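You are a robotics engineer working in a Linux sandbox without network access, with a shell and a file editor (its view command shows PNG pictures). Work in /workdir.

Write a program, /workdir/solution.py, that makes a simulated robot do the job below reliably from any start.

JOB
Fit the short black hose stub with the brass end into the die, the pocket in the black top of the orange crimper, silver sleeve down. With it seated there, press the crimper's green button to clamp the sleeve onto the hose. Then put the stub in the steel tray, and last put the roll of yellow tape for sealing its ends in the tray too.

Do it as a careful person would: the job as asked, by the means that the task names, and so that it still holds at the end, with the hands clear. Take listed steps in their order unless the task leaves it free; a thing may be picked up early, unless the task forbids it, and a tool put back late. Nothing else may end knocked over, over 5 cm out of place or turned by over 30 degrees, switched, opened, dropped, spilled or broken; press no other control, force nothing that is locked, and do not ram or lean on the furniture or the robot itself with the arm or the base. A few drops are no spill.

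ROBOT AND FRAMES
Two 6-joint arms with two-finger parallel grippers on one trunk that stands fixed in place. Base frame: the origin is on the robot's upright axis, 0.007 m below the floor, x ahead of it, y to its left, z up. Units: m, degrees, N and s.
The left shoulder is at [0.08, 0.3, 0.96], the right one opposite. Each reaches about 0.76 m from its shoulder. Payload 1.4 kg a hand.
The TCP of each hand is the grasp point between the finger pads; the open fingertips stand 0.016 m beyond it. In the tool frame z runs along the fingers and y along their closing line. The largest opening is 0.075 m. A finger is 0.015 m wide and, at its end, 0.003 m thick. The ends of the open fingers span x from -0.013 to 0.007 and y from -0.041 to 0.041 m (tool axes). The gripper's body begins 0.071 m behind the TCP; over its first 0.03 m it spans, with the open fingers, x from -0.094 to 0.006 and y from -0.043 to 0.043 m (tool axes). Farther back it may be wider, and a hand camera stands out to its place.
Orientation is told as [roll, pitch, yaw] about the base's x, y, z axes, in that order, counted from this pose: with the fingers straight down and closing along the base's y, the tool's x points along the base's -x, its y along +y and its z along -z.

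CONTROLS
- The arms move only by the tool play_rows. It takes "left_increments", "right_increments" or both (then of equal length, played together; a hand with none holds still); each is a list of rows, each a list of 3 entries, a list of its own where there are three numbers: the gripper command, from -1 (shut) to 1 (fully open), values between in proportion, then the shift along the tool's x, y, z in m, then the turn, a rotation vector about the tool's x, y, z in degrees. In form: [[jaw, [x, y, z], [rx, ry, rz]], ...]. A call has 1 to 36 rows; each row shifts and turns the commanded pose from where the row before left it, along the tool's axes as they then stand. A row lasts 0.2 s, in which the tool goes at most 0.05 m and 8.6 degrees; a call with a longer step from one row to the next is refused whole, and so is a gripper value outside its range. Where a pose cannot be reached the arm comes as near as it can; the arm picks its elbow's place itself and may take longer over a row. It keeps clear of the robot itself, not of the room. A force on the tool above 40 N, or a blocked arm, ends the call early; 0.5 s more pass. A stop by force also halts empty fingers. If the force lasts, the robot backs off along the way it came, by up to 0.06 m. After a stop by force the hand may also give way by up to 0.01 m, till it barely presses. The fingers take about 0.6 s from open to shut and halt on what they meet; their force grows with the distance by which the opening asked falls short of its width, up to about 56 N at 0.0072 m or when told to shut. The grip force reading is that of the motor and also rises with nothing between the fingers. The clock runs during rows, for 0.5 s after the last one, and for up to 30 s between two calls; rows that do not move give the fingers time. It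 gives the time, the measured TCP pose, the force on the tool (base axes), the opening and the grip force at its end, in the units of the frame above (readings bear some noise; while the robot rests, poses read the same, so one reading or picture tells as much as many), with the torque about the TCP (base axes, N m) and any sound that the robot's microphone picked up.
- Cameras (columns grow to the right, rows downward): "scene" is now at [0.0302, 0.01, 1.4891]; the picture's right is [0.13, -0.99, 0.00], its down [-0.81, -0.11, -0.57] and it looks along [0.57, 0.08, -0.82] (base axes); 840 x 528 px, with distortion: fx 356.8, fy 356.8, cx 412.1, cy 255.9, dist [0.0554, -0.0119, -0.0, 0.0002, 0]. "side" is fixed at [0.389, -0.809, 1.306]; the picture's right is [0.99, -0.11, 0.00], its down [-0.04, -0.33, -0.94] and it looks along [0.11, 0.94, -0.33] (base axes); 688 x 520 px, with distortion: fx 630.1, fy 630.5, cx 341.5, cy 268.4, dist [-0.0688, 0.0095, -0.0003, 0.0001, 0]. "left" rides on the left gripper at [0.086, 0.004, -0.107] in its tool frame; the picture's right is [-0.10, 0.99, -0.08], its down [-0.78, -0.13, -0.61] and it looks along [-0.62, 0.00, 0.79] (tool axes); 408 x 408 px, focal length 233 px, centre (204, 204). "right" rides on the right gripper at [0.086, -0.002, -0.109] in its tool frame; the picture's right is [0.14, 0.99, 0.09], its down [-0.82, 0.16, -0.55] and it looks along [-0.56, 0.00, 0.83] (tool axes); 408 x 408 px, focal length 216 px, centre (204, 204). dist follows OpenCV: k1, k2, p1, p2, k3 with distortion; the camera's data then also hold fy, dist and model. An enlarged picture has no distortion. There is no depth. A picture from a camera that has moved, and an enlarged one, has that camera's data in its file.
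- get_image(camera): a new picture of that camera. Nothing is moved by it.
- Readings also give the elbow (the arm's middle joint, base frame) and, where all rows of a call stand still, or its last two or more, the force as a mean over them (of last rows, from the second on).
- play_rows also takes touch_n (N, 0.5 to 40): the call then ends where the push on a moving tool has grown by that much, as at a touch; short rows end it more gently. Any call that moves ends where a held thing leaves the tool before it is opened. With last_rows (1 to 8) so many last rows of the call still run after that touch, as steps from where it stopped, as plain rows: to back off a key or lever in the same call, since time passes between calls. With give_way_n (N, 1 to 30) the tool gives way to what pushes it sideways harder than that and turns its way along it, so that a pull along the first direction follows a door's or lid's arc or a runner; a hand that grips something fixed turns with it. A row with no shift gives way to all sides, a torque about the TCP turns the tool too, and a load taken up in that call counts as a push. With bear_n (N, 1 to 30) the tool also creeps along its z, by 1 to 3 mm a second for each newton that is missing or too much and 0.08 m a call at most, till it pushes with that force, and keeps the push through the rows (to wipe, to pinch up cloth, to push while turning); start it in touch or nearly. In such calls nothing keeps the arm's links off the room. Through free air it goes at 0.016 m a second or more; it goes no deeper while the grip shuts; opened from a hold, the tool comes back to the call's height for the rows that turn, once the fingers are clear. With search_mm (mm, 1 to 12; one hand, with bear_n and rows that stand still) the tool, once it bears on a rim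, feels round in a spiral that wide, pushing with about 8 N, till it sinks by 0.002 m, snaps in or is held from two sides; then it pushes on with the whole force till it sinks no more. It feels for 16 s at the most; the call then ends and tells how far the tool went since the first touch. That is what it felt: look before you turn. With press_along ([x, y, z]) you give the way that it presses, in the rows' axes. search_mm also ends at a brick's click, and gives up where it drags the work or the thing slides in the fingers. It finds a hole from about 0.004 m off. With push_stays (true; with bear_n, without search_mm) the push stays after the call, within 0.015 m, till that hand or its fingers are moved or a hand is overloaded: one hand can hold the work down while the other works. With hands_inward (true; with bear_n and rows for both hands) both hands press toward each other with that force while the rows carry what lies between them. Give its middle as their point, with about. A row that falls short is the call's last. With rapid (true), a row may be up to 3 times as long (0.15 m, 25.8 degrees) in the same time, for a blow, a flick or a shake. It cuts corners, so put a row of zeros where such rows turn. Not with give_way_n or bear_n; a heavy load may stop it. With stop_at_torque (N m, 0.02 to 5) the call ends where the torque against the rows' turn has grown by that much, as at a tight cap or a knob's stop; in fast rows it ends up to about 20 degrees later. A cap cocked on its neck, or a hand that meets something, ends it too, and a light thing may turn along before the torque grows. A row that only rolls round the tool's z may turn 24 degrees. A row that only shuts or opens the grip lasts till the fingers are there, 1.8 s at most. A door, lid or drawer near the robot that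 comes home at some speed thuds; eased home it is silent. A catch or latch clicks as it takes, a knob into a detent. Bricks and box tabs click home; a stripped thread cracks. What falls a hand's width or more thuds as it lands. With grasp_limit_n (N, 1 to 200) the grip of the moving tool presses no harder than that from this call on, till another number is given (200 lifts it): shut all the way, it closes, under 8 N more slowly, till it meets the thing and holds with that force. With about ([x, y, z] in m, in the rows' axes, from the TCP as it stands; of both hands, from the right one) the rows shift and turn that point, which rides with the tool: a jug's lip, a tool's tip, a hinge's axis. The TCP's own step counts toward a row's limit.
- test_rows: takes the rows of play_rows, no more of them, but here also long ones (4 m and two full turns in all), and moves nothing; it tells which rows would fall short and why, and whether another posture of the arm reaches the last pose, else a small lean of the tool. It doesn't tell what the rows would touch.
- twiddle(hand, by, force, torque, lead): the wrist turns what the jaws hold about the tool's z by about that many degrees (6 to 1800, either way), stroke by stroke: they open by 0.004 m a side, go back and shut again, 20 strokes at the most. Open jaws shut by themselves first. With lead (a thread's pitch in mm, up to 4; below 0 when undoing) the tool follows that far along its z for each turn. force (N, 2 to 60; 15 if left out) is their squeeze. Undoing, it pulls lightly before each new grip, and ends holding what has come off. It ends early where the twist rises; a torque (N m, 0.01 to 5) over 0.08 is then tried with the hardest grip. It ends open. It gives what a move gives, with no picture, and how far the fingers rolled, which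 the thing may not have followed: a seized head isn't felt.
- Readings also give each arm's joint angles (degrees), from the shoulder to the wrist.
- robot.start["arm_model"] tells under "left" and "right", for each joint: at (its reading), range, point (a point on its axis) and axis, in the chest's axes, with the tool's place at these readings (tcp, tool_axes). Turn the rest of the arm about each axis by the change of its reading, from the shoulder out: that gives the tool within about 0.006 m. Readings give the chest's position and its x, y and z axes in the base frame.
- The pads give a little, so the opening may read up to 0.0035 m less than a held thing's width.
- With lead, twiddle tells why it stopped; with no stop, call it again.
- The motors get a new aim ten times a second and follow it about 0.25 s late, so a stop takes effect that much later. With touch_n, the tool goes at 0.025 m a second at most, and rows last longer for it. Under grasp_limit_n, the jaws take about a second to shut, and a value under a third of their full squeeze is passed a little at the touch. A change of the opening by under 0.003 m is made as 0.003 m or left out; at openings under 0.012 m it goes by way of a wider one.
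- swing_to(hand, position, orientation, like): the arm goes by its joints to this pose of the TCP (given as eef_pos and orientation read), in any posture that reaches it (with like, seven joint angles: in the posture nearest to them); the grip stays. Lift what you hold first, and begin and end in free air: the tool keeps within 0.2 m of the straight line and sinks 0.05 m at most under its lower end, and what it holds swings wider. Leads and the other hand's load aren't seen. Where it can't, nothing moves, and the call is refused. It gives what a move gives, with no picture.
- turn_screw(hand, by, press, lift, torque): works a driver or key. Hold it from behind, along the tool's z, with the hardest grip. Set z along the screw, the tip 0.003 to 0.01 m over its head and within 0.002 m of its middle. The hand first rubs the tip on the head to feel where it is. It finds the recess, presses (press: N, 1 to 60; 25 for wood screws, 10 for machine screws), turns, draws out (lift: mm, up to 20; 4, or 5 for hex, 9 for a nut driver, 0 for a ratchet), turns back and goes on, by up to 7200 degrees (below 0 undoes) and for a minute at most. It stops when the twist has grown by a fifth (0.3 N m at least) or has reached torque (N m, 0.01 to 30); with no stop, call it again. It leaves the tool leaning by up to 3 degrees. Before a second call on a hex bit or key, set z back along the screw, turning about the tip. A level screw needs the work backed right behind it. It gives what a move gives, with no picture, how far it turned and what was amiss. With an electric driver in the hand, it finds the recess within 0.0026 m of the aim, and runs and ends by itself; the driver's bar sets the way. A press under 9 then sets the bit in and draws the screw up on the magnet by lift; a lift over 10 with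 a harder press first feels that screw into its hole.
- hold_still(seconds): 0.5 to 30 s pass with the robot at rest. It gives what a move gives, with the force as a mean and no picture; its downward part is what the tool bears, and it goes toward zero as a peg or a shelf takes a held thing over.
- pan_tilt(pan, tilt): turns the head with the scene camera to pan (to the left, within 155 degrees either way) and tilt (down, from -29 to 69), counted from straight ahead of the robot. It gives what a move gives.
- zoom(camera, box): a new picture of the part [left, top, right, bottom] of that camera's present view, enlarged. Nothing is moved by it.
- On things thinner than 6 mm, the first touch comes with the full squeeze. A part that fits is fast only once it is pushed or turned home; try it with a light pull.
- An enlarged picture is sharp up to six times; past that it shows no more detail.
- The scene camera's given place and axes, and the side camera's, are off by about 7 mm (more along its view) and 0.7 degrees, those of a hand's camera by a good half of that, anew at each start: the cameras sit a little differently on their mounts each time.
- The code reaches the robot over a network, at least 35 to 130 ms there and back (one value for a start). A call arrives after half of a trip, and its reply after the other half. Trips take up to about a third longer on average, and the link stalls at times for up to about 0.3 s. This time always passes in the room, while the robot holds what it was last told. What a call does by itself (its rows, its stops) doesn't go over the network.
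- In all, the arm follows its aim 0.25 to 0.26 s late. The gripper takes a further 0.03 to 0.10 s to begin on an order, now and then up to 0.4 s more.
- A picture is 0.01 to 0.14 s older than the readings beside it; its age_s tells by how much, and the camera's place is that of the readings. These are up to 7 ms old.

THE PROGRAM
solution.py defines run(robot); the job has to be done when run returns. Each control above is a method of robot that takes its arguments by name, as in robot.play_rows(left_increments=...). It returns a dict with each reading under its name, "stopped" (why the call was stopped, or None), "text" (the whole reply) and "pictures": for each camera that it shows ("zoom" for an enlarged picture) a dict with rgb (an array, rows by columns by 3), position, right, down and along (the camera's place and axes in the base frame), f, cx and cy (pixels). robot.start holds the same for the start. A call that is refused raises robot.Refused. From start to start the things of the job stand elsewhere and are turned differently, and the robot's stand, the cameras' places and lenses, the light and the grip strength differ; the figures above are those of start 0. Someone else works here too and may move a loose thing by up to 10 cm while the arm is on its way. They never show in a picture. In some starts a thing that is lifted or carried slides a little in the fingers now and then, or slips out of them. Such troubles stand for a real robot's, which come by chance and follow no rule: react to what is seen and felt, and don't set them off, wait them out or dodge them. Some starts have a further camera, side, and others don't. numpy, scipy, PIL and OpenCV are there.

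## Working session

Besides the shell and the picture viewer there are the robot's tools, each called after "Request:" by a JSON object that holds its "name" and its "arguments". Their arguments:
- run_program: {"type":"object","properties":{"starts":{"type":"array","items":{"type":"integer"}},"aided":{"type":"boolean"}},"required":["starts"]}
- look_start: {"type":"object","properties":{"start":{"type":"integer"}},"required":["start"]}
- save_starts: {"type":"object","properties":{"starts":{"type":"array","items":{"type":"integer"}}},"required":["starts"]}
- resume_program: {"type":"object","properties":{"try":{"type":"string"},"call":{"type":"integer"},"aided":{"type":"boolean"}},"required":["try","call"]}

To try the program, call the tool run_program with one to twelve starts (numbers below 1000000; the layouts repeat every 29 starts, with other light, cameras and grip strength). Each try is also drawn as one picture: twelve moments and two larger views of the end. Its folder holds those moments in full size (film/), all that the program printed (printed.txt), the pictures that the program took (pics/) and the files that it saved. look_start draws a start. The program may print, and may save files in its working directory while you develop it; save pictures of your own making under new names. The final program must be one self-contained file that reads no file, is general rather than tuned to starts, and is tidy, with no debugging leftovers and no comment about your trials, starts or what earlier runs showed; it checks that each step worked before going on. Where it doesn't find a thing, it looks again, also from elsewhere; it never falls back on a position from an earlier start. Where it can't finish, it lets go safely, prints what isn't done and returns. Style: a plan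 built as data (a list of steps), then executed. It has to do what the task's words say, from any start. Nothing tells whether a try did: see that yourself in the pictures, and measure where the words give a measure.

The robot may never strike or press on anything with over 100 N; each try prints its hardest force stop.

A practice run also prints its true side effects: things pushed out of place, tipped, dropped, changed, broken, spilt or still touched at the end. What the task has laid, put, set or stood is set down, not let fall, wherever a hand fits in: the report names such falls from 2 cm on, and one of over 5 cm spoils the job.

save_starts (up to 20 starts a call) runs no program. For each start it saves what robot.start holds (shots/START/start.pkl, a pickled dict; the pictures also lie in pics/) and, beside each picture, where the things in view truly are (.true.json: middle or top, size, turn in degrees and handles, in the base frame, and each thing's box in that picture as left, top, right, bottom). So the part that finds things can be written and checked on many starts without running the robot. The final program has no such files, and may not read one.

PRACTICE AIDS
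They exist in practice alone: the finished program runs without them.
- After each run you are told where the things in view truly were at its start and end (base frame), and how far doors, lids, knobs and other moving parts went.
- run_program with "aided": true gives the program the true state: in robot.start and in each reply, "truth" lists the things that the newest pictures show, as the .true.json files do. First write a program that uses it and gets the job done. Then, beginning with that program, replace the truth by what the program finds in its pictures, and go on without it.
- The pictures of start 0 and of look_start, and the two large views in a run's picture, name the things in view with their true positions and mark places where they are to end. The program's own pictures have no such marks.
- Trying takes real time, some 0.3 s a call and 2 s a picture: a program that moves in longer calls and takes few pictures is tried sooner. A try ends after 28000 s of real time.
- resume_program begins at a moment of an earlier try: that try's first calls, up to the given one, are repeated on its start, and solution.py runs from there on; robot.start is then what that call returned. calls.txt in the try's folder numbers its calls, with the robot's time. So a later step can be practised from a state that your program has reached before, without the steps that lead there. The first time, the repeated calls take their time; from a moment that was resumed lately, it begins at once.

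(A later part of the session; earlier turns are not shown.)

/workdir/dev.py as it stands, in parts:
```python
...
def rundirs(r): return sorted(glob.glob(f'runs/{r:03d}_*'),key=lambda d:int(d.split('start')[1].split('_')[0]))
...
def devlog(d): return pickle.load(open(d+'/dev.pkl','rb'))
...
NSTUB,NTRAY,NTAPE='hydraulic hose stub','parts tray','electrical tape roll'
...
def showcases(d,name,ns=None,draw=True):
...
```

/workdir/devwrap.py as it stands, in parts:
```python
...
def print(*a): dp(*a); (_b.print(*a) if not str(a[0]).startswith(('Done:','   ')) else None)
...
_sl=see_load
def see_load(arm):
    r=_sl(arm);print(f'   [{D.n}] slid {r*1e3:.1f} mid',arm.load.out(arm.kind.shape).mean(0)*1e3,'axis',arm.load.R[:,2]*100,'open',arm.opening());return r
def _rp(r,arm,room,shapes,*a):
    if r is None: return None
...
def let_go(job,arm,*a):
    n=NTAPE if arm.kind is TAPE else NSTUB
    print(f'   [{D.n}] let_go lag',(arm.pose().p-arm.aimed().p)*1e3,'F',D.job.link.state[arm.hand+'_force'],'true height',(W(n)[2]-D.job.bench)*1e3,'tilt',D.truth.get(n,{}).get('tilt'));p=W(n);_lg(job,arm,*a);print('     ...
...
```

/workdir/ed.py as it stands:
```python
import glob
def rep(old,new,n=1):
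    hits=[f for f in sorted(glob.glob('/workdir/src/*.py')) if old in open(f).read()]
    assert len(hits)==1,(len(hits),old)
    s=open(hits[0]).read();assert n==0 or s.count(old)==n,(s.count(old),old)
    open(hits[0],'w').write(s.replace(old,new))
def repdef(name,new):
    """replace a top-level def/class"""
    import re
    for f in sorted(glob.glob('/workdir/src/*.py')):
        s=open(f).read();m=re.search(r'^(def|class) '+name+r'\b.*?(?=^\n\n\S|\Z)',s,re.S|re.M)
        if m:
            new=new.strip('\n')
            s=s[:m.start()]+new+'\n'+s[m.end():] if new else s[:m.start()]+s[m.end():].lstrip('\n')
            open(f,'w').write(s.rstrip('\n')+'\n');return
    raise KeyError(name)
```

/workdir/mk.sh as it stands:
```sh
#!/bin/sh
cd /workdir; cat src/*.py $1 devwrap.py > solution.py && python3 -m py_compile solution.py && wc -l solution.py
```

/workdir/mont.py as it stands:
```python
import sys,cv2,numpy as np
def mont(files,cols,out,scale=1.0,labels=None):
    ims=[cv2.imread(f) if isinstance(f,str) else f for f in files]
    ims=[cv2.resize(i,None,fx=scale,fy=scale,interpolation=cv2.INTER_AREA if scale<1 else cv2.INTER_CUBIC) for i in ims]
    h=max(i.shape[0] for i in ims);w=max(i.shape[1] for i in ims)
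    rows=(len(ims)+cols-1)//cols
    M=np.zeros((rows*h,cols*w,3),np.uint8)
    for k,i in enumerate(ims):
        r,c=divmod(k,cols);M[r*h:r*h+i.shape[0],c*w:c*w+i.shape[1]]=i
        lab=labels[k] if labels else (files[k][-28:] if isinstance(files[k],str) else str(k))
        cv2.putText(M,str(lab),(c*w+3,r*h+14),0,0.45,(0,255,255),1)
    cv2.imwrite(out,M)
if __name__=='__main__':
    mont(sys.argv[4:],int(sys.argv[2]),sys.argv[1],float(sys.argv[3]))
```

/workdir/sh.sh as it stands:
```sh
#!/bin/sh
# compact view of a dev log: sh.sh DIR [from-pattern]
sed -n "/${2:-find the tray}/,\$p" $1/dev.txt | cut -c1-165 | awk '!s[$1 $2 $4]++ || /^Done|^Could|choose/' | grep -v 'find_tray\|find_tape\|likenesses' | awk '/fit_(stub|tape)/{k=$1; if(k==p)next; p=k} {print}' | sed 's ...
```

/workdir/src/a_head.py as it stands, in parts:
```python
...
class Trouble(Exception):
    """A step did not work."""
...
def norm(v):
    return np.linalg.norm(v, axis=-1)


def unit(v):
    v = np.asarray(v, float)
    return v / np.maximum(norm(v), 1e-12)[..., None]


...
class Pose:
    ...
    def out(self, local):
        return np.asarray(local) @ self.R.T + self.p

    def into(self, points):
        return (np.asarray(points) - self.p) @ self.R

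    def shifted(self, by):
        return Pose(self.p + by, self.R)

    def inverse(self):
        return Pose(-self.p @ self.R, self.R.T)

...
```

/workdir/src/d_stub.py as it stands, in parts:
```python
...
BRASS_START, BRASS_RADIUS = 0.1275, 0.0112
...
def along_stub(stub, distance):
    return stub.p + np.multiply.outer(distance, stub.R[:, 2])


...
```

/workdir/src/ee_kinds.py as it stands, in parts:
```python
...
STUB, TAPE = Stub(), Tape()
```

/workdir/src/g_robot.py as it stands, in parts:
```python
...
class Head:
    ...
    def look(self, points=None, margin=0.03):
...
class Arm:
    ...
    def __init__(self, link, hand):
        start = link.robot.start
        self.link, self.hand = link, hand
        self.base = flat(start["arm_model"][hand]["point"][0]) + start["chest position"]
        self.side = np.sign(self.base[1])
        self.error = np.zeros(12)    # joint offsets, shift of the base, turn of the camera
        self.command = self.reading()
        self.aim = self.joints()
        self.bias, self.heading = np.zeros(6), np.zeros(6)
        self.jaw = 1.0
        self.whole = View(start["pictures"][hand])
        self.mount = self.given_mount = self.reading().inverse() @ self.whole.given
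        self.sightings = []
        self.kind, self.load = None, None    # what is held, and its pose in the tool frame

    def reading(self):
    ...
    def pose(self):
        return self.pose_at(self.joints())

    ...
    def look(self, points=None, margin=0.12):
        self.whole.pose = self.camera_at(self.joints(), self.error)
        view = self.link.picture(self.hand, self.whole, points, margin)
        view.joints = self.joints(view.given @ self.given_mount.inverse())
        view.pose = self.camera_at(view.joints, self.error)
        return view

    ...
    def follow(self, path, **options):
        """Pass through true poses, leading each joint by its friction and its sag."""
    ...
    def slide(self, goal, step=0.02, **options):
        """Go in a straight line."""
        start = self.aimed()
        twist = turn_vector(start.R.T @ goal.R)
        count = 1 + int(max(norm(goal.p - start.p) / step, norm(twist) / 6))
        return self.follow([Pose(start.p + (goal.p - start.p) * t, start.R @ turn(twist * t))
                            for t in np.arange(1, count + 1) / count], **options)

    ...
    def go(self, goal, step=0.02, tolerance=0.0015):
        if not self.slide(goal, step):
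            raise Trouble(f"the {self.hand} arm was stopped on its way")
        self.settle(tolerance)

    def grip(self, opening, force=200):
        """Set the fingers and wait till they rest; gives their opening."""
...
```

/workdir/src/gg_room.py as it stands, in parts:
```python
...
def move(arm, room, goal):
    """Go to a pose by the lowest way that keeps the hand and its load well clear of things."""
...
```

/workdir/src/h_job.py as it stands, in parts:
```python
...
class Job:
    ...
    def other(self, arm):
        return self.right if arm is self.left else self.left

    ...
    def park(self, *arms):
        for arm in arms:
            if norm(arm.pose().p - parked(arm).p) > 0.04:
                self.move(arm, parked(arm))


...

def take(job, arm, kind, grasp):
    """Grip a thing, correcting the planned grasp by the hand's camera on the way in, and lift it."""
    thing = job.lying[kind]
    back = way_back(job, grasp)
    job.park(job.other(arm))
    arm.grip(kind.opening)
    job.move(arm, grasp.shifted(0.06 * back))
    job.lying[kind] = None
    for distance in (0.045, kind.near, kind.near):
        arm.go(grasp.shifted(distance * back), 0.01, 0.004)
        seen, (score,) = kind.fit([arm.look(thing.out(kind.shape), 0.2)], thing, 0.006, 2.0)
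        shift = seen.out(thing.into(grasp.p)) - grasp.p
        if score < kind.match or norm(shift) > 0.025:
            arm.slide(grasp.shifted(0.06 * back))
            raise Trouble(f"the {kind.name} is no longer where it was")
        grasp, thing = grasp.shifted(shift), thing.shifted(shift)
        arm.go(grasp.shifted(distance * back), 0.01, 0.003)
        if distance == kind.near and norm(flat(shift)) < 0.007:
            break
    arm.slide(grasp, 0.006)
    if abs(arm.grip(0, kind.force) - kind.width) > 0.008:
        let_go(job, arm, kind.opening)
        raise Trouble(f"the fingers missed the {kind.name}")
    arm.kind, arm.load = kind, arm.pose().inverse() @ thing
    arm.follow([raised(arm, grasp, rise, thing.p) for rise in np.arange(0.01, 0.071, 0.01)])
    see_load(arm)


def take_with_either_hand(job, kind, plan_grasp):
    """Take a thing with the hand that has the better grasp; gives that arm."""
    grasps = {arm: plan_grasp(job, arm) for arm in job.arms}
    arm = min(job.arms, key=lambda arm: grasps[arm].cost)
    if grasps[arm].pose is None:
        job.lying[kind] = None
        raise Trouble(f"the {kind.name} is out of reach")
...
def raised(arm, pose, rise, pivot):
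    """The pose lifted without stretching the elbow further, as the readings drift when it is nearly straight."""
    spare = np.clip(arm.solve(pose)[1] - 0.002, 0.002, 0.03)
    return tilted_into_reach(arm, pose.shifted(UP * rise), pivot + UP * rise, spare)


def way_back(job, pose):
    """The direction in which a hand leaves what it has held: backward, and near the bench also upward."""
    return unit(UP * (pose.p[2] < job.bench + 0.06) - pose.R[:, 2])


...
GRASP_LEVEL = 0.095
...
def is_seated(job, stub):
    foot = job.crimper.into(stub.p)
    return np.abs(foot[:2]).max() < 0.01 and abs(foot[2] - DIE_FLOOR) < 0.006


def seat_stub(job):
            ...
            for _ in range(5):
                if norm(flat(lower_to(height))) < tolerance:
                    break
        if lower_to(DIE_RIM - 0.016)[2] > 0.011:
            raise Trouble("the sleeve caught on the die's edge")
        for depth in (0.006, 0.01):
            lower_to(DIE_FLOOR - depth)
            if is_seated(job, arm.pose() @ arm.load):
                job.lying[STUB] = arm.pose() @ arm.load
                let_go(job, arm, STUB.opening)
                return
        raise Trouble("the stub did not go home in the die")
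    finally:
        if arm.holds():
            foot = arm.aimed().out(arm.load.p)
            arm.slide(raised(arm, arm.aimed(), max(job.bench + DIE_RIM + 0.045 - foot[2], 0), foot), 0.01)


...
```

```bash
cd /workdir && ./sh.sh runs/019_start2; ./sh.sh runs/019_start1
```

```text
Done: find the tray, the tape and the stub.
 [32] choose_pose 8.8s right pitch 78 q [ 14.6 13.4 124.6 -40.2 -3. 5.2] reach 124 leeway [0.5 3.9 4. ] cost 1.5
 [36] fit_stub 0.1s score [0.71] foot [-242.6 56. 7.1] lean 1.4 (true 0) err [-1.4 -1.3 1.1]
 [40] fit_stub 0.1s score [0.71] foot [-248.4 55.9 6.1] lean 3.3 (true 0) err [-4.8 -1.6 -0. ]
 [44] grip 0.017 lag [-0.5 -0.2 -0. ]
 [46] fit_stub 0.1s score [0.72] foot [-244.2 55.5 75.3] lean 1.5 (true 1) err [-0.9 -0.9 2.3]
 [46] slid 2.9 mid [20.9 0.6 9.4] axis [-98. 0.2 -19.8] open 0.017
Done: pick up the stub.
 [48] align_to_crimper 0.0s 0.95
 [49] fit_stub 0.1s score [0.7] foot [-243.4 55.6 75.2] lean 1.2 (true 1) err [-0.5 -0.8 2.2]
 [49] slid 0.8 mid [20.9 0.7 9.9] axis [-97.9 0.1 -20.2] open 0.017
 [51] fit_stub 0.1s score [0.7] foot [ 1.3 0.4 141.8] lean 11.9 (true 9) err [11.9 -2.5 13.2]
 [51] slid 5.6 mid [19.5 0.8 12.4] axis [-97.1 0.3 -23.8] open 0.017
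 [55] fit_stub 0.2s score [0.41, 0.61] foot [-19.9 3.4 108.6] lean 5.6 (true 6) err [ 0.5 0.3 -1.8]
 [60] fit_stub 0.2s score [0.43, 0.63] foot [ -2.5 -1.2 127.9] lean 12.6 (true 12) err [-1.8 2.3 0.1]
 [67] fit_stub 0.2s score [0.41, 0.63] foot [-0.1 -1.7 95.9] lean 10.4 (true 10) err [-2.3 2.2 -0.3]
 [74] fit_stub 0.2s score [0.47, 0.6] foot [ -1.3 -3.7 101.5] lean 11.7 (true 10) err [-2.2 2.2 -1. ]
 [77] fit_stub 0.2s score [0.45, 0.61] foot [ -3.6 1.8 105. ] lean 10.0 (true 10) err [-1.5 1.4 -0.2]
 [82] fit_stub 0.2s score [0.46, 0.61] foot [ -2.2 -0.2 102.4] lean 10.6 (true 10) err [-2. 2.6 0.1]
 [85] fit_stub 0.2s score [0.43, 0.6] foot [-1.5 2.8 78.1] lean 8.9 (true 9) err [-2.2 2.4 0.2]
 [88] fit_stub 0.2s score [0.41, 0.57] foot [ 1.5 2. 61. ] lean 8.8 (true 8) err [-2. 2.8 -0.9]
 [88] let_go lag [0.5 1.6 6.6] F [-9.4, -1.1, -1.4] true height 136.0 tilt 8
 moved [ 7. 8. -1.]
Done: seat the stub in the die.
 [91] choose_pose 0.4s right pitch 71 q [ -0.8 44.8 91.3 -32. 10.5 -70.3] reach 115 leeway [0.9 1. 1. ] cost 0.2
 [92] grip 0.0 lag [ 0. 0.5 -1.1]
Done: bring the hand to the button.
 [98] fit_stub 0.2s score [0.66, 0.7] foot [ 0.9 2.7 59. ] lean 0.5 (true 0) err [-0.7 -0.3 -1. ]
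Done: see that the stub is seated.
 ~~ call 100 heard: click
 [102] jaw_travel 0.0s 13.5 true 0.0136 tip [ 3.2 -0.5 -1.2] F [-14.1, -0.8, 2.5]
 [104] jaw_travel 0.0s 14.0 true 0.0141 tip [ 3.2 -0.4 -1.3] F [-14.6, 0.1, 3.4]
Done: press the green button.
 [107] fit_stub 0.2s score [0.65, 0.69] foot [ 1.9 5.3 58.8] lean 0.3 (true 0) err [ 0.5 -0.2 -1.2]
Done: see that the stub stayed seated.
 [107] choose_pose 1.6s None cost inf
 [107] choose_pose 2.9s right pitch 88 q [ 7. 66.1 37.2 -15.6 1.5 3.2] reach 11 leeway [0.5 1.1 2.2] cost 1.5
 [107] choose_pose 6.8s right pitch 35 q [25.4 55.4 48.2 44.6 25.1 48.8] reach 24 leeway [0.8 1. 1. ] cost 1.4
 [112] fit_stub 0.1s score [0.59] foot [ 6. 7.2 59.9] lean 2.6 (true 0) err [ 0.9 1. -0.2]
 [115] fit_stub 0.1s score [0.61] foot [ 5.8 5.5 59.5] lean 1.8 (true 0) err [ 1.8 -0.1 -0.5]
 [119] grip 0.0166 lag [ 0.3 -1.9 -3.3]
 [121] fit_stub 0.1s score [0.66] foot [ 9.1 4. 139.8] lean 6.7 (true 6) err [ 5.8 -1.8 9.3]
 [121] slid 29.5 mid [-17.6 1.1 18.4] axis [-98.9 -0.5 -15.1] open 0.0166
Done: take the clamped stub.
 [121] choose_pose 6.6s right pitch 37 q [23.9 55.1 48.2 49.4 33.1 46. ] reach 24 leeway [0.9 1. 1. ] cost 1.3
 [124] fit_stub 0.1s score [0.65] foot [-322.5 302. 57.1] lean 82.6 (true 86) err [12.5 7.5 1.7]
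 [124] slid 6.3 mid [-18.3 1.1 23.2] axis [-99.1 -0.2 -13.1] open 0.0163
 [126] fit_stub 0.1s score [0.46] foot [-337.9 293.7 55.6] lean 83.9 (true 86) err [-0.5 1.9 -1.4]
 [131] fit_stub 0.1s score [0.65] foot [-309.9 306.1 12.8] lean 86.1 (true 90) err [17.2 9.6 2. ]
 [131] slid 1.6 mid [-18.6 1.7 24. ] axis [-99.3 -0.5 -12.2] open 0.0163
 [131] let_go lag [ 0.9 -0.8 9.9] F [5.7, 1.6, 1.9] true height 16.000000000000014 tilt 90
 moved [ 1. 3. -1.]
Done: lay the stub in the tray.
 [137] fit_stub 0.1s score [0.59] foot [-330.7 299.1 14.8] lean 89.8 (true 91) err [-2.4 1.8 0.1]
Done: see that the stub is in the tray.
 [140] fit_tape 0.1s score [0.8] at [534.2 241.1 868.6] err [-0.8 1.3 -9.1] yaw -0/54.0
 [140] choose_pose 3.1s left pitch 31 q [-6.3 28.4 90.5 30. -0.2 -5.3] reach 111 leeway [1.9 1.9 3.7] cost 0.2
 [140] choose_pose 3.6s None cost inf
 [144] fit_tape 0.0s score [0.8] at [537.9 235.8 868.2] err [ 2.8 -4. -9.5] yaw -0/54.0
 [147] fit_tape 0.1s score [0.8] at [538.7 235.8 867.6] err [ 3.6 -4. -10. ] yaw -0/54.0
 [152] grip 0.0633 lag [ 1.2 -0. 0.6]
 [154] fit_tape 0.0s score [0.6] at [536.7 236.3 936.7] err [ 2.6 -3.4 -7.9] yaw -0/55.0
 [154] slid 2.8 mid [1.9 0.1 8.4] axis [-53.1 -3. -84.7] open 0.0633
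Done: pick up the tape.
 [154] choose_pose 2.0s left pitch 33 q [-19.4 51.7 51.6 43.9 -7.1 8. ] reach 28 leeway [1. 1. 1.] cost 0.0
 [157] fit_tape 0.0s score [0.5] at [594.7 92.9 921.8] err [ 1. -5.1 -7.9] yaw -28/33.0
 [157] slid 1.6 mid [3.2 0.5 7.8] axis [-53.2 -1.4 -84.7] open 0.0614
 [159] fit_tape 0.1s score [0.3] at [595.1 99.1 919.8] err [ 1.4 1.1 -9.9] yaw -28/33.0
 [164] fit_tape 0.0s score [0.3] at [599.9 89.9 872.6] err [ 4.2 -8.1 -9. ] yaw -28/33.0
 [164] slid 0.0 mid [3.2 0.5 7.8] axis [-53.2 -1.4 -84.7] open 0.0611
 [164] let_go lag [ 2.5 -1.3 10.4] F [0.5, -0.6, 3.7] true height 13.00000000000001 tilt 0
 moved [1. 0. 0.]
Done: lay the tape in the tray.
 [171] fit_tape 0.1s score [0.7] at [599.7 99.4 868.7] err [ 3. 1.4 -13. ] yaw -0/33.0
Done: see that the tape is in the tray.
Done: clear the hands.
calls 171 time 239.8
Done: find the tray, the tape and the stub.
 [30] choose_pose 1.1s right pitch 70 q [ 36.7 10.8 121.8 -23.9 -4.2 1.5] reach 133 leeway [0.7 3.1 3.7] cost 0.5
 [34] fit_stub 0.1s score [0.65] foot [-248.4 46. 8. ] lean 2.4 (true 0) err [-6.6 -6.5 2. ]
 [37] fit_stub 0.1s score [0.67] foot [-249.2 45.6 8.5] lean 2.7 (true 0) err [-6.9 -6.7 2.4]
 [41] grip 0.0167 lag [-1.3 -0.3 -0.4]
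 [43] fit_stub 0.1s score [0.64] foot [-250.2 46.3 78.9] lean 3.0 (true 1) err [-5.8 -6.3 2.8]
 [43] slid 2.2 mid [14.6 0.8 5.9] axis [-95.4 -0.2 -29.8] open 0.0167
Done: pick up the stub.
 [45] align_to_crimper 0.0s 0.94
 [46] fit_stub 0.1s score [0.62] foot [-249.8 46.5 78.9] lean 2.8 (true 1) err [-5.5 -6.2 2.8]
 [46] slid 0.5 mid [14.5 0.7 6.1] axis [-95.3 -0.3 -30.2] open 0.0167
 [48] fit_stub 0.1s score [0.67] foot [ -1.7 -0.8 138.6] lean 4.7 (true 7) err [-4.3 -1.2 1.3]
 [48] slid 0.6 mid [14.5 0.6 5.8] axis [-95.4 -0.3 -29.9] open 0.0167
 [55] fit_stub 0.2s score [0.44, 0.61] foot [ 2.8 -0.8 121.6] lean 5.7 (true 6) err [-0.4 -0.3 -2.7]
 [60] fit_stub 0.2s score [0.43, 0.62] foot [ 0.4 0.2 102. ] lean 2.9 (true 3) err [-1.1 -0.3 -1.1]
 [63] fit_stub 0.2s score [0.39, 0.58] foot [ 0.3 -0.6 74.6] lean 0.9 (true 1) err [-0.8 -0.4 -1.5]
 [66] fit_stub 0.2s score [0.38, 0.58] foot [ 0.4 0.3 59.7] lean 1.7 (true 1) err [-3.1 1. -0.3]
 [66] let_go lag [-0.2 0.3 5.6] F [3.5, 1.5, -0.8] true height 135.0 tilt 1
 moved [-1. -0. 0.]
Done: seat the stub in the die.
 [69] choose_pose 0.5s right pitch 71 q [ 24.6 32.9 111. -35.3 -17.3 -66.4] reach 146 leeway [0.9 0.9 1. ] cost 0.2
 [70] grip 0.0 lag [-0.8 0.6 -2.4]
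Done: bring the hand to the button.
 [75] fit_stub 0.2s score [0.61, 0.72] foot [-0.4 0.6 59. ] lean 0.5 (true 0) err [-0.8 -0.4 -1. ]
Done: see that the stub is seated.
 ~~ call 77 heard: click
 [79] jaw_travel 0.0s 13.0 true 0.0135 tip [ 0.7 -0.2 0.1] F [-14.8, -3.5, 3.2]
 [81] jaw_travel 0.0s 13.5 true 0.0136 tip [ 0.7 -0.2 0.1] F [-15.3, -3.8, 3.2]
Done: press the green button.
 [84] fit_stub 0.2s score [0.68, 0.7] foot [ 0.4 6.2 59.1] lean 0.2 (true 0) err [-0.3 -1.1 -0.9]
Done: see that the stub stayed seated.
 [84] choose_pose 0.9s left pitch 83 q [-33.1 57.8 46. -8.2 25.8 -5.2] reach 20 leeway [0.6 1.4 2.2] cost 0.9
 [84] choose_pose 2.1s left pitch 11 q [-31. 20.9 97.3 55.3 9.8 62.8] reach 92 leeway [1.1 1.4 1.5] cost 0.1
 [84] choose_pose 0.8s right pitch 81 q [ 25.7 50.1 58.5 -9.8 -15.1 1. ] reach 40 leeway [0.8 1.8 2.4] cost 0.3
 [84] choose_pose 1.6s right pitch 25 q [ 46.2 52.6 51.3 50.2 -0.5 111.2] reach 11 leeway [1. 1.1 1.2] cost 0.3
 [89] fit_stub 0.1s score [0.62] foot [-9.8 7.3 58.2] lean 2.1 (true 0) err [-8.3 -2.5 -1.9]
 [93] fit_stub 0.1s score [0.58] foot [-11.1 6.2 68.6] lean 5.3 (true 0) err [-4.7 -2. 8.3]
 [97] grip 0.0171 lag [-0.8 0.4 -2.9]
 [99] fit_stub 0.1s score [0.64] foot [ 1.8 7.1 127.9] lean 5.1 (true 3) err [-1. 1.3 4.6]
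 [99] slid 8.1 mid [8.7 0.9 5.4] axis [-98.1 -0.7 -19.4] open 0.0171
Done: take the clamped stub.
 [99] choose_pose 4.1s right pitch 25 q [ 45.6 53.2 50.3 50.8 1.4 111.1] reach 12 leeway [1. 1. 1.3] cost 0.3
 [102] fit_stub 0.1s score [0.59] foot [-265.1 301.2 69.2] lean 92.1 (true 93) err [-7.7 -1.8 0.4]
 [102] slid 2.0 mid [8.8 0.5 5.5] axis [-97.6 -1. -21.7] open 0.0171
 [104] fit_stub 0.1s score [0.4] foot [-260.2 302.8 71.5] lean 90.7 (true 93) err [-3.1 0.2 4.5]
 [108] fit_stub 0.1s score [0.65] foot [-263.1 302.7 21.2] lean 88.2 (true 91) err [-9.4 -3. 0.5]
 [108] slid 3.7 mid [ 8.8 -0.1 8.1] axis [-97.4 0.7 -22.5] open 0.0171
 [108] let_go lag [1.6 0.5 9.8] F [-3.8, -5.9, -0.7] true height 23.00000000000002 tilt 91
 moved [13. 6. -7.]
Done: lay the stub in the tray.
 [114] fit_stub 0.1s score [0.65] foot [-240.9 310.2 15.4] lean 90.2 (true 90) err [-0.1 1.1 -0.8]
Done: see that the stub is in the tray.
 [117] fit_tape 0.1s score [0.8] at [475.9 387.6 893.6] err [ 0.8 1.1 -9.1] yaw -0/-62.0
 [117] choose_pose 2.5s left pitch 12 q [12.8 33. 76.8 56. -0.7 -2.7] reach 76 leeway [2.2 2.7 3. ] cost 0.0
 [117] choose_pose 3.7s None cost inf
 [121] fit_tape 0.0s score [0.8] at [477.1 386.1 893.7] err [ 2. -0.4 -9. ] yaw -0/-62.0
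 [124] fit_tape 0.0s score [0.9] at [477.6 386. 893.4] err [ 2.5 -0.5 -9.4] yaw -0/-62.0
 [128] grip 0.0631 lag [-0.6 1.6 1.9]
 [130] fit_tape 0.0s score [0.8] at [476.9 386.2 965.2] err [ 1.8 -0.3 -9.5] yaw -0/-62.0
 [130] slid 0.7 mid [-1.1 0.5 9.4] axis [-23.6 0.4 -97.2] open 0.0631
Done: pick up the tape.
 [130] choose_pose 1.4s left pitch 14 q [-24.9 19.7 96. 48. -0.4 0.3] reach 114 leeway [1. 1.1 1.2] cost 0.0
 [133] fit_tape 0.0s score [0.8] at [399.6 142.4 946. ] err [-0.4 -0.8 -8.8] yaw -41/-103.0
 [133] slid 1.6 mid [-1.2 -0.2 8.9] axis [-22.6 -2.1 -97.4] open 0.0631
 [136] choose_pose 1.2s left pitch 13 q [-24.2 19.7 96.1 48.4 -0.3 -6.9] reach 113 leeway [1. 1.3 1.3] cost 0.0
 [139] fit_tape 0.0s score [0.8] at [396.8 142.7 947.2] err [-0.2 -0.6 -9.6] yaw -33/-95.0
 [139] slid 0.5 mid [-0.8 0.1 9. ] axis [-22.7 -2.2 -97.4] open 0.0631
 [140] fit_tape 0.1s score [0.6] at [399.3 144.8 943.5] err [ 2.4 1.6 -13.2] yaw -33/-95.0
 [145] fit_tape 0.0s score [0.7] at [399.7 137.9 894.1] err [ 4.7 -3.3 -13.6] yaw -33/-95.0
 [145] slid 6.3 mid [-4.9 -0.3 13.3] axis [-21.9 -0.8 -97.6] open 0.0631
 [145] let_go lag [0.4 0.1 9.7] F [1.9, -1.6, 8.5] true height 14.000000000000012 tilt 1
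 moved [ 0. -1. -1.]
Done: lay the tape in the tray.
 [152] fit_tape 0.1s score [0.6] at [397.8 142.5 893.6] err [ 2.9 2.3 -13.2] yaw -0/-95.0
Done: see that the tape is in the tray.
Done: clear the hands.
calls 152 time 216.8
```

```bash
cd /workdir && python3 -c "
exec(open('dev.py').read())
d='runs/019_start2'
A=showcases(d,'fit_stub',[46,51,121,124,131])[1::2]+showcases(d,'fit_stub',[115])
mont(A,3,'v/a.png',1.3)
"
```

```text
(no output)
```

View /workdir/v/a.png

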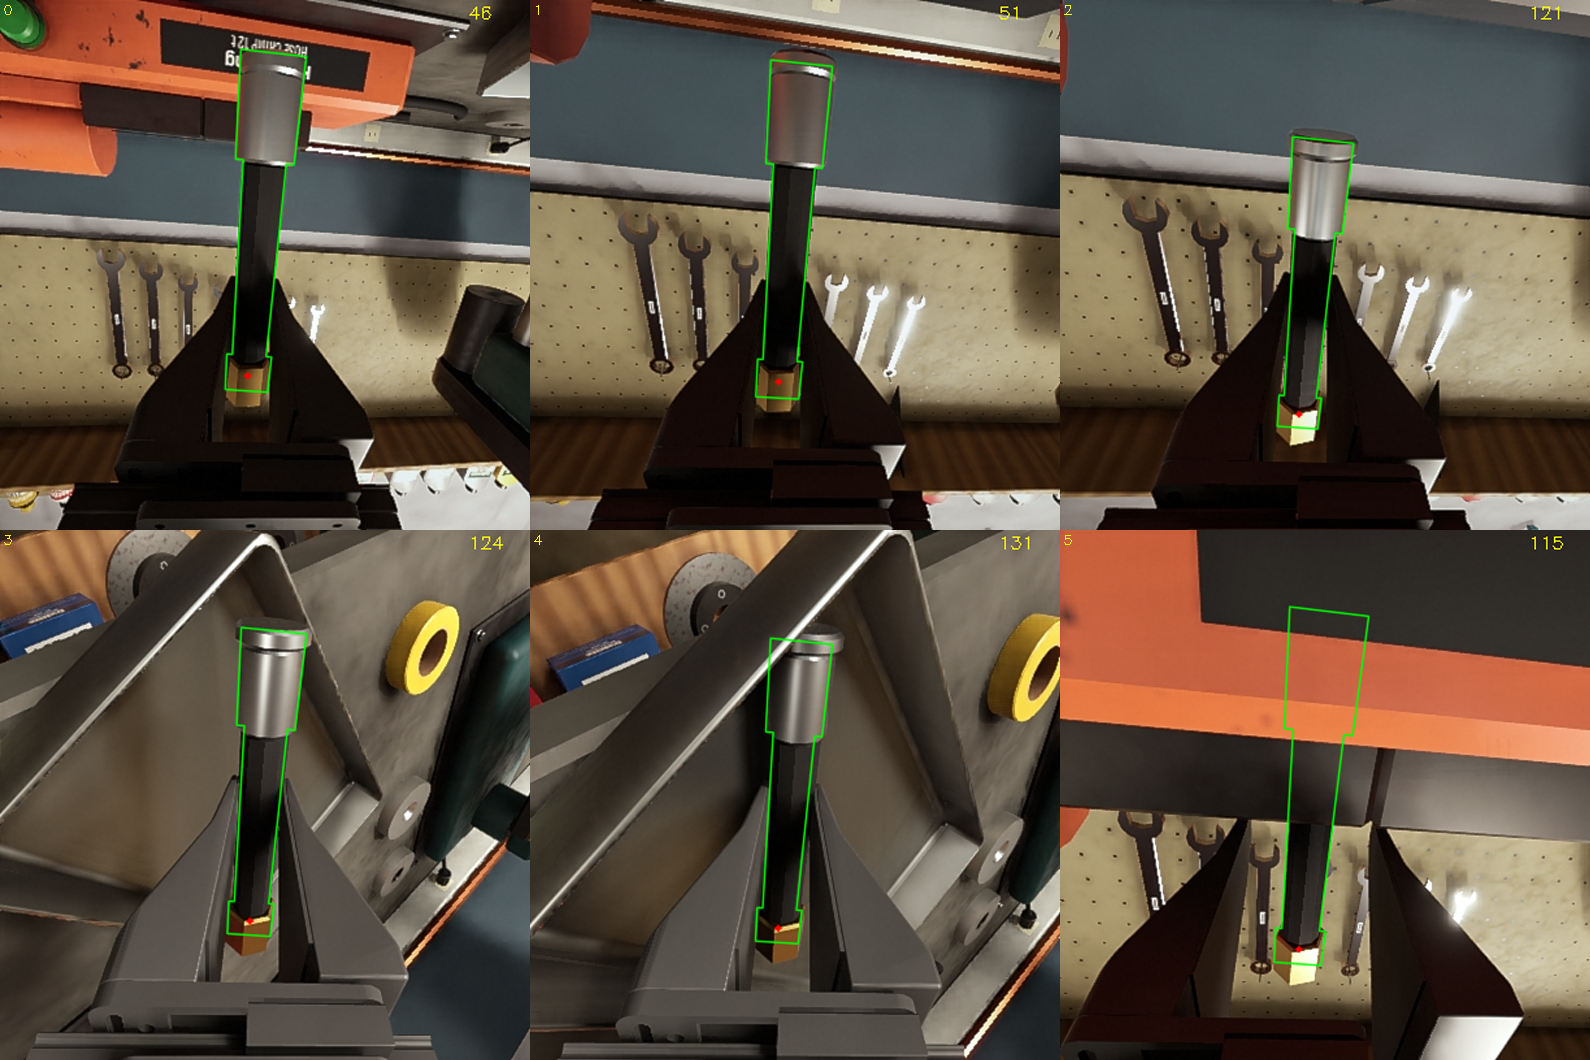

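```bash
cd /workdir && cat > p5.py <<'E'
from ed import *
repdef('take','''
def take(job, arm, kind, grasp):
    """Grip a thing, correcting the planned grasp by the hand's camera on the way in, and lift it."""
    thing, back = job.lying[kind], way_back(job, grasp)
    in_die = is_seated(job, thing)
    job.park(job.other(arm))
    arm.grip(kind.opening)
    job.move(arm, grasp.shifted(0.06 * back))
    job.lying[kind] = None
    if in_die:
        grasp, thing = grasp.shifted(arm.offset_at_die), thing.shifted(arm.offset_at_die)
    for distance in (0.045, kind.near, kind.near):
        arm.go(grasp.shifted(distance * back), 0.01, 0.004)
        view = arm.look(thing.out(kind.shape), 0.2)
        seen, (score,) = kind.fit([view], thing, 0.006, 0.5 if in_die else 2.0)
        shift = seen.out(thing.into(grasp.p)) - grasp.p
        if in_die:    # with the sleeve hidden, the picture does not tell the distance
            ray = unit(along_stub(seen, BRASS_START) - view.pose.p)
            shift -= ray * (shift @ ray)
        if score < kind.match or norm(shift) > 0.025:
            arm.slide(grasp.shifted(0.06 * back))
            raise Trouble(f"the {kind.name} is no longer where it was")
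        grasp, thing = grasp.shifted(shift), thing.shifted(shift)
        arm.go(grasp.shifted(distance * back), 0.01, 0.003)
        if distance == kind.near and norm(shift) < 0.007:
            break
    arm.slide(grasp, 0.006)
    if abs(arm.grip(0, kind.force) - kind.width) > 0.008:
        let_go(job, arm, kind.opening)
        raise Trouble(f"the fingers missed the {kind.name}")
    arm.kind, arm.load = kind, arm.pose().inverse() @ thing
    arm.follow([raised(arm, grasp, rise, thing.p) for rise in np.arange(0.01, 0.071, 0.01)])
    see_load(arm)
''')
rep('''        self.sightings = []
''','''        self.sightings = []
        self.offset_at_die = np.zeros(3)     # how far beyond the die the hand has to aim
''')
rep('''        see_load(arm)
        for height, tolerance in''','''        see_load(arm)
        gripped = along_stub(arm.load, GRASP_LEVEL)
        for height, tolerance in''')
rep('''                job.lying[STUB] = arm.pose() @ arm.load
''','''                job.lying[STUB] = arm.pose() @ arm.load
                arm.offset_at_die = arm.pose().out(gripped) - along_stub(job.lying[STUB], GRASP_LEVEL)
''')
E
python3 p5.py && sed -i 's/^    n=NTAPE if arm.kind is TAPE else NSTUB$/    n=NTAPE if arm.kind is TAPE else NSTUB;print("     offset",arm.offset_at_die*1e3,"q2 %.0f"%arm.joints()[2])/' devwrap.py && ./mk.sh
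```

```text
2007 solution.py
```

Request:
{"name": "run_program", "arguments": {"starts": [2,13,12,11,6,4], "aided": true}}

```text
start 2: the program ran to its end; ended at 230 s after 158 calls; force stops 0; side effects: none; picture: runs/020_start2/film.png
truly, at the start (base frame, m): hydraulic hose stub middle [0.58, -0.174, 0.959], turned -86.0 degrees; crimp button middle [0.736, -0.315, 0.914], slid to -0.0 (shut 0.0, open 0.004); parts tray middle [0.579, 0.058, 0.895], turned -151.0 degrees; electrical tape roll middle [0.54, 0.239, 0.887], turned 54.0 degrees; wheel spacer middle [0.751, 0.287, 0.886], turned 134.0 degrees; crimper jaw middle [0.828, -0.239, 0.957], slid to 0.0 (shut 0.0, open 0.018); drill chuck middle [0.686, 0.485, 1.169], turned to 0.0 degrees (shut 0.0, open 360.0)
truly, at the end (base frame, m): hydraulic hose stub middle [0.543, 0.039, 0.893], turned -105.0 degrees; crimp button middle [0.736, -0.315, 0.914], slid to -0.0 (shut 0.0, open 0.004); parts tray middle [0.578, 0.058, 0.895], turned -151.0 degrees; electrical tape roll middle [0.595, 0.097, 0.891], turned 29.0 degrees; drill press switch middle [0.624, 0.478, 1.348], turned to -0.0 degrees (shut 0.0, open 90.0); drill chuck middle [0.686, 0.485, 1.169], turned to 0.0 degrees (shut 0.0, open 360.0)
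truly, parts that move: crimp button slides from 0 (shut) to 4 (open) mm: -0 at the start, -0 to 4 on the way, -0 at the end; crimper jaw slides from 0 (shut) to 18 (open) mm: 0 at the start, 0 to 14.1 on the way, 0.7 at the end; drill chuck turns from 0 (shut) to 360 (open) degrees: 0 at the start, 0 to 0 on the way, 0 at the end; drill press switch turns from 0 (shut) to 90 (open) degrees: -0 at the start, -0 to -0 on the way, -0 at the end; drill quill slides from 0 (shut) to 85 (open) mm: -0 at the start, -0 to -0 on the way, -0 at the end; drill feed lever turns from 0 (shut) to 85 (open) degrees: -0 at the start, -0 to -0 on the way, -0 at the end
calls 158 time 228.8

start 13: the program ran to its end; ended at 213 s after 153 calls; force stops 0; side effects: none; picture: runs/020_start13/film.png
truly, at the start (base frame, m): hydraulic hose stub middle [0.493, -0.034, 0.954], turned -78.0 degrees; crimper die top [0.739, -0.067, 0.933], turned -84.0 degrees; crimp button middle [0.65, -0.177, 0.909], slid to -0.0 (shut 0.0, open 0.004); parts tray middle [0.508, 0.185, 0.891], turned 94.0 degrees; electrical tape roll middle [0.456, 0.39, 0.883], turned 11.0 degrees; rusty brake rotor middle [0.608, -0.546, 0.891], turned 54.0 degrees; wheel spacer middle [0.702, 0.388, 0.881], turned 109.0 degrees; crimper jaw middle [0.742, -0.101, 0.952], slid to 0.0 (shut 0.0, open 0.018)
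truly, at the end (base frame, m): hydraulic hose stub middle [0.487, 0.157, 0.889], turned -157.0 degrees; crimp button middle [0.65, -0.177, 0.909], slid to -0.0 (shut 0.0, open 0.004); parts tray middle [0.508, 0.186, 0.891], turned 94.0 degrees; electrical tape roll middle [0.519, 0.238, 0.887], turned -5.0 degrees; drill chuck middle [0.605, 0.623, 1.165], turned to 0.0 degrees (shut 0.0, open 360.0); drill press switch middle [0.543, 0.616, 1.343], turned to 0.0 degrees (shut 0.0, open 90.0); drill quill middle [0.605, 0.623, 1.288], slid to -0.0 (shut 0.0, open 0.085); rusty brake rotor middle [0.608, -0.546, 0.891], turned 54.0 degrees
truly, parts that move: crimp button slides from 0 (shut) to 4 (open) mm: -0 at the start, -0 to 4 on the way, -0 at the end; crimper jaw slides from 0 (shut) to 18 (open) mm: 0 at the start, 0 to 14.1 on the way, 0.7 at the end; drill chuck turns from 0 (shut) to 360 (open) degrees: 0 at the start, 0 to 0 on the way, 0 at the end; drill press switch turns from 0 (shut) to 90 (open) degrees: 0 at the start, 0 to 0 on the way, 0 at the end; drill quill slides from 0 (shut) to 85 (open) mm: -0 at the start, -0 to -0 on the way, -0 at the end; drill feed lever turns from 0 (shut) to 85 (open) degrees: -0 at the start, -0 to -0 on the way, -0 at the end
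calls 153 time 211.6

start 12: the program ran to its end; ended at 225 s after 153 calls; force stops 0; side effects: none; picture: runs/020_start12/film.png
truly, at the start (base frame, m): hydraulic hose stub middle [0.466, -0.06, 0.969], turned -95.0 degrees; crimp button middle [0.588, -0.229, 0.924], slid to -0.0 (shut 0.0, open 0.004); parts tray middle [0.526, 0.207, 0.906], turned 165.0 degrees; electrical tape roll middle [0.581, 0.385, 0.898], turned -24.0 degrees; rusty brake rotor middle [0.514, -0.635, 0.906], turned 130.0 degrees; crimper jaw middle [0.693, -0.173, 0.967], slid to 0.0 (shut 0.0, open 0.018); wheel spacer middle [0.74, 0.31, 0.896], turned 36.0 degrees
truly, at the end (base frame, m): hydraulic hose stub middle [0.509, 0.228, 0.904], turned 32.0 degrees; crimp button middle [0.588, -0.229, 0.924], slid to -0.0 (shut 0.0, open 0.004); parts tray middle [0.526, 0.207, 0.906], turned 165.0 degrees; electrical tape roll middle [0.456, 0.21, 0.902], turned -99.0 degrees; rusty brake rotor middle [0.514, -0.635, 0.906], turned 130.0 degrees
truly, parts that move: crimp button slides from 0 (shut) to 4 (open) mm: -0 at the start, -0 to 4 on the way, -0 at the end; crimper jaw slides from 0 (shut) to 18 (open) mm: 0 at the start, 0 to 13.5 on the way, 0.8 at the end; drill chuck turns from 0 (shut) to 360 (open) degrees: 0 at the start, 0 to 0 on the way, 0 at the end; drill press switch turns from 0 (shut) to 90 (open) degrees: 0 at the start, 0 to 0 on the way, 0 at the end; drill quill slides from 0 (shut) to 85 (open) mm: -0 at the start, -0 to -0 on the way, -0 at the end
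calls 153 time 223.8

start 11: the program ran to its end; ended at 227 s after 156 calls; force stops 0; side effects: none; picture: runs/020_start11/film.png
truly, at the start (base frame, m): hydraulic hose stub middle [0.424, -0.011, 0.962], turned -74.0 degrees; crimper die top [0.663, -0.047, 0.941], turned -86.0 degrees; crimp button middle [0.571, -0.154, 0.917], slid to -0.0 (shut 0.0, open 0.004); parts tray middle [0.459, 0.246, 0.899], turned -3.0 degrees; electrical tape roll middle [0.363, 0.478, 0.891], turned -151.0 degrees; rusty brake rotor middle [0.575, -0.481, 0.899], turned 138.0 degrees; drill chuck middle [0.556, 0.647, 1.173], turned to 0.0 degrees (shut 0.0, open 360.0); wheel spacer middle [0.604, 0.421, 0.889], turned 64.0 degrees; crimper jaw middle [0.666, -0.082, 0.96], slid to 0.0 (shut 0.0, open 0.018)
truly, at the end (base frame, m): hydraulic hose stub middle [0.425, 0.255, 0.897], turned -53.0 degrees; crimper die top [0.663, -0.047, 0.941], turned -86.0 degrees; crimp button middle [0.571, -0.154, 0.917], slid to -0.0 (shut 0.0, open 0.004); parts tray middle [0.456, 0.249, 0.899], turned -3.0 degrees; electrical tape roll middle [0.512, 0.234, 0.895], turned 170.0 degrees; drill chuck middle [0.556, 0.647, 1.173], turned to 0.0 degrees (shut 0.0, open 360.0); drill quill middle [0.556, 0.647, 1.296], slid to -0.0 (shut 0.0, open 0.085); rusty brake rotor middle [0.575, -0.481, 0.899], turned 138.0 degrees; wheel spacer middle [0.604, 0.421, 0.889], turned 64.0 degrees
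truly, parts that move: crimp button slides from 0 (shut) to 4 (open) mm: -0 at the start, -0 to 4 on the way, -0 at the end; drill chuck turns from 0 (shut) to 360 (open) degrees: 0 at the start, 0 to 0 on the way, 0 at the end; crimper jaw slides from 0 (shut) to 18 (open) mm: 0 at the start, 0 to 14.2 on the way, 0.7 at the end; drill quill slides from 0 (shut) to 85 (open) mm: -0 at the start, -0 to -0 on the way, -0 at the end; drill press switch turns from 0 (shut) to 90 (open) degrees: 0 at the start, 0 to 0 on the way, 0 at the end
calls 156 time 225.7

start 6: the program ran to its end; ended at 260 s after 152 calls; force stops 0; side effects: none; picture: runs/020_start6/film.png
truly, at the start (base frame, m): hydraulic hose stub middle [0.48, -0.041, 0.955], turned -75.0 degrees; crimp button middle [0.623, -0.192, 0.91], slid to -0.0 (shut 0.0, open 0.004); parts tray middle [0.497, 0.205, 0.892], turned -16.0 degrees; electrical tape roll middle [0.545, 0.385, 0.884], turned -123.0 degrees; rusty brake rotor middle [0.552, -0.554, 0.892], turned 38.0 degrees; wheel spacer middle [0.703, 0.389, 0.882], turned 136.0 degrees
truly, at the end (base frame, m): hydraulic hose stub middle [0.476, 0.217, 0.89], turned -121.0 degrees; crimp button middle [0.623, -0.192, 0.91], slid to -0.0 (shut 0.0, open 0.004); parts tray middle [0.495, 0.205, 0.892], turned -16.0 degrees; electrical tape roll middle [0.425, 0.187, 0.888], turned -76.0 degrees; rusty brake rotor middle [0.552, -0.554, 0.892], turned 38.0 degrees; drill chuck middle [0.65, 0.608, 1.166], turned to 0.0 degrees (shut 0.0, open 360.0); drill press switch middle [0.588, 0.607, 1.344], turned to 0.0 degrees (shut 0.0, open 90.0); drill quill middle [0.65, 0.608, 1.289], slid to -0.0 (shut 0.0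, open 0.085)
truly, parts that move: crimp button slides from 0 (shut) to 4 (open) mm: -0 at the start, -0 to 3.4 on the way, -0 at the end; drill chuck turns from 0 (shut) to 360 (open) degrees: 0 at the start, 0 to 0 on the way, 0 at the end; drill press switch turns from 0 (shut) to 90 (open) degrees: 0 at the start, 0 to 0 on the way, 0 at the end; drill quill slides from 0 (shut) to 85 (open) mm: -0 at the start, -0 to -0 on the way, -0 at the end; drill feed lever turns from 0 (shut) to 85 (open) degrees: -0 at the start, -0 to -0 on the way, -0 at the end; crimper jaw slides from 0 (shut) to 18 (open) mm: 0 at the start, 0 to 14.2 on the way, 0.7 at the end
calls 152 time 259.0

start 4: the program ran to its end; ended at 210 s after 147 calls; force stops 0; side effects: none; picture: runs/020_start4/film.png
truly, at the start (base frame, m): hydraulic hose stub middle [0.46, -0.037, 0.951], turned -84.0 degrees; crimper die top [0.694, -0.105, 0.93], turned -93.0 degrees; crimp button middle [0.59, -0.2, 0.906], slid to -0.0 (shut 0.0, open 0.004); parts tray middle [0.491, 0.147, 0.888], turned 92.0 degrees; electrical tape roll middle [0.514, 0.402, 0.88], turned 76.0 degrees; rusty brake rotor middle [0.514, -0.592, 0.888], turned 120.0 degrees; wheel spacer middle [0.704, 0.419, 0.878], turned 117.0 degrees; crimper jaw middle [0.692, -0.139, 0.949], slid to 0.0 (shut 0.0, open 0.018)
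truly, at the end (base frame, m): hydraulic hose stub middle [0.547, 0.128, 0.886], turned -169.0 degrees; crimp button middle [0.59, -0.2, 0.906], slid to -0.0 (shut 0.0, open 0.004); parts tray middle [0.492, 0.15, 0.888], turned 92.0 degrees; electrical tape roll middle [0.475, 0.109, 0.884], turned 48.0 degrees; rusty brake rotor middle [0.514, -0.592, 0.888], turned 120.0 degrees; drill press switch middle [0.602, 0.6, 1.34], turned to 0.0 degrees (shut 0.0, open 90.0); drill chuck middle [0.665, 0.597, 1.162], turned to 0.0 degrees (shut 0.0, open 360.0)
truly, parts that move: crimp button slides from 0 (shut) to 4 (open) mm: -0 at the start, -0 to 4 on the way, -0 at the end; crimper jaw slides from 0 (shut) to 18 (open) mm: 0 at the start, 0 to 14.2 on the way, 0.7 at the end; drill press switch turns from 0 (shut) to 90 (open) degrees: 0 at the start, 0 to 0 on the way, 0 at the end; drill chuck turns from 0 (shut) to 360 (open) degrees: 0 at the start, 0 to 0 on the way, 0 at the end; drill quill slides from 0 (shut) to 85 (open) mm: -0 at the start, -0 to -0 on the way, -0 at the end; drill feed lever turns from 0 (shut) to 85 (open) degrees: -0 at the start, -0 to -0 on the way, -0 at the end
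calls 147 time 209.6
```

```bash
cd /workdir && cat > summ.py <<'E'
import sys,re,glob,numpy as np
def nums(s): return [float(x) for x in re.findall(r'-?\d+\.?\d*|nan',s)]
for r in sys.argv[1:]:
  for d in sorted(glob.glob(f'runs/{int(r):03d}_*'),key=lambda d:int(d.split('start')[1].split('_')[0])):
    o=[];lastload=None
    for l in open(d+'/dev.txt'):
        l=l.strip()
        if l.startswith(('Could','Not','!!','REF')): o.append('\n      '+l[:150]+'\n     ')
        elif l.startswith('~~') and 'click' not in l: o.append(l)
        elif l.startswith('Done: seat') or l.startswith('Done: see that the stub is in') or l.startswith('Done: see that the stub stayed'): o.append('|')
        elif ' grip ' in l and 'grip 0.0 ' not in l: x=nums(l);o.append('G%.1f'%(x[1]*1e3)+('(lag%.0f)'%np.linalg.norm(x[2:5]) if np.linalg.norm(x[2:5])>4 else ''));lastload=None
        elif ' slid ' in l:
            x=nums(l)
            if x[-1]<.04:
                a=np.array(x[5:8])/100;t=-x[2]/a[0];ld='L%.0f/%.0f/%.0f°'%(75+t,x[4]+a[2]*t,np.degrees(np.arcsin(a[2])))
            else: ld='L%.0f/%.0f'%(x[2],x[4])
            if lastload is None or x[1]>5: o.append(ld+('(s%.0f)'%x[1] if x[1]>5 else ''))
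            lastload=ld
        elif 'choose_pose' in l and 'None' not in l:
            c=nums(l.split('cost')[1])[0];le=nums(l.split('leeway')[1])[0]
            if c>1.5 or le<.45: o.append('%s:c%.1f,l%.1f'%(l.split()[3][0],c,le))
        elif l.startswith('offset'):
            x=nums(l)
            if not any(k.startswith('off') for k in o): o.append('off%.0f,%.0f,%.0f q%.0f'%(*x[:3],x[4]))
        elif 'let_go' in l:
            x=nums(l.split('true height')[1]);o.append('let h%.0f t%s'%(x[0],x[1] if len(x)>1 else ''))
        elif l.startswith('moved'): x=nums(l);o.append('m%.0f,%.0f'%(np.hypot(*x[:2]),x[2]))
        elif 'jaw_travel' in l: o.append('J%.0f'%nums(l.split('s ',1)[1])[0])
        elif 'align_to' in l and nums(l)[-1]<.75: o.append('align%.2f'%nums(l)[-1])
        elif 'fit_mount' in l and nums(l)[2]<.5: o.append('mount%.2f'%nums(l)[2])
        elif 'find_tray' in l and nums(l.split('score')[1])[0]<.55: o.append('tray%.2f'%nums(l.split('score')[1])[0])
        elif 'fit_stub' in l or 'find_stub' in l:
            s=nums(l.split('score')[1].split(']')[0])
            if len(s)==2 and np.mean(s)<.45: o.append('st%.2f'%np.mean(s))
    print(d.split('start')[1]+':',' '.join(o))
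E
python3 summ.py 20; cat >> dev.py <<'E'
def moves(d,name,tol=.0015):
    p=None
    for n,c,a,r in devlog(d)['log']:
        for t in r.get('truth') or []:
            if t['name']==name:
                q=np.array(t['centre'])
                if p is not None and norm(q-p)>tol: print(d,n,c,[k[:5] for k in a if 'incr' in k],(q-p)*1e3);p=q
                if p is None:p=q
E
python3 -c "
exec(open('dev.py').read())
for d in rundirs(20): moves(d,NTRAY)"
```

```text
2: mount0.43 G17.0 L98/4/-12°(s5) off10,2,15 q25 let h136 t7.0 m9,-1 | J14 J14 | G16.6 L71/12/-5°(s11) let h20 t87.0 m3,-5 | G62.2 L1/10 let h15 t3.0 m1,-2
4: G16.8 L92/-0/-16° off-4,2,2 q68 let h135 t2.0 m2,0 | J14 J14 | l:c5.7,l0.3 G17.2 L84/2/-14° L85/-0/-13°(s5) let h24 t91.0 m13,-8 | G61.0 L0/9 let h14 t0.0 m4,0
6: G19.1 L94/-2/-17° off0,1,6 q45 let h136 t2.0 m3,-1 | J14 J14 | l:c7.6,l0.2 G16.8(lag4) L89/1/-12° L89/4/-15°(s8) L88/6/-17°(s6) let h25 t87.0 m35,-9 | l:c2.9,l2.1 G65.1 L-0/9 l:c2.2,l0.4 let h14 t0.0 m1,0
11: G16.8 L93/0/-16° off0,4,4 q68 let h135 t1.0 m1,0 | J14 J14 | G17.1 L82/1/-14° let h20 t88.0 m3,-4 | G65.5 L-1/11 let h14 t0.0 m0,0
12: G17.2 L90/1/-16° off0,-2,2 q70 let h136 t1.0 m2,0 | J14 J14 | l:c5.7,l0.3 r:c2.8,l0.6 G16.8(lag4) L84/5/-13° r:c3.4,l0.4 let h25 t83.0 m27,-9 | G65.0 L1/10 L-2/14(s6) let h14 t1.0 m0,0
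13: G16.6 L90/2/-18° L91/-1/-21°(s6) off-10,-3,12 q30 let h136 t2.0 m3,-1 | J14 J14 | l:c6.7,l0.3 G16.6 L66/8/-8°(s11) let h20 t91.0 m1,-4 | G65.6 L-2/9 let h14 t0.0 m0,0
runs/020_start4 142 play_rows ['left_'] [1. 3. 0.]
runs/020_start6 147 play_rows ['left_'] [-2.  0.  0.]
runs/020_start11 120 play_rows ['left_'] [-3.  3.  0.]
```

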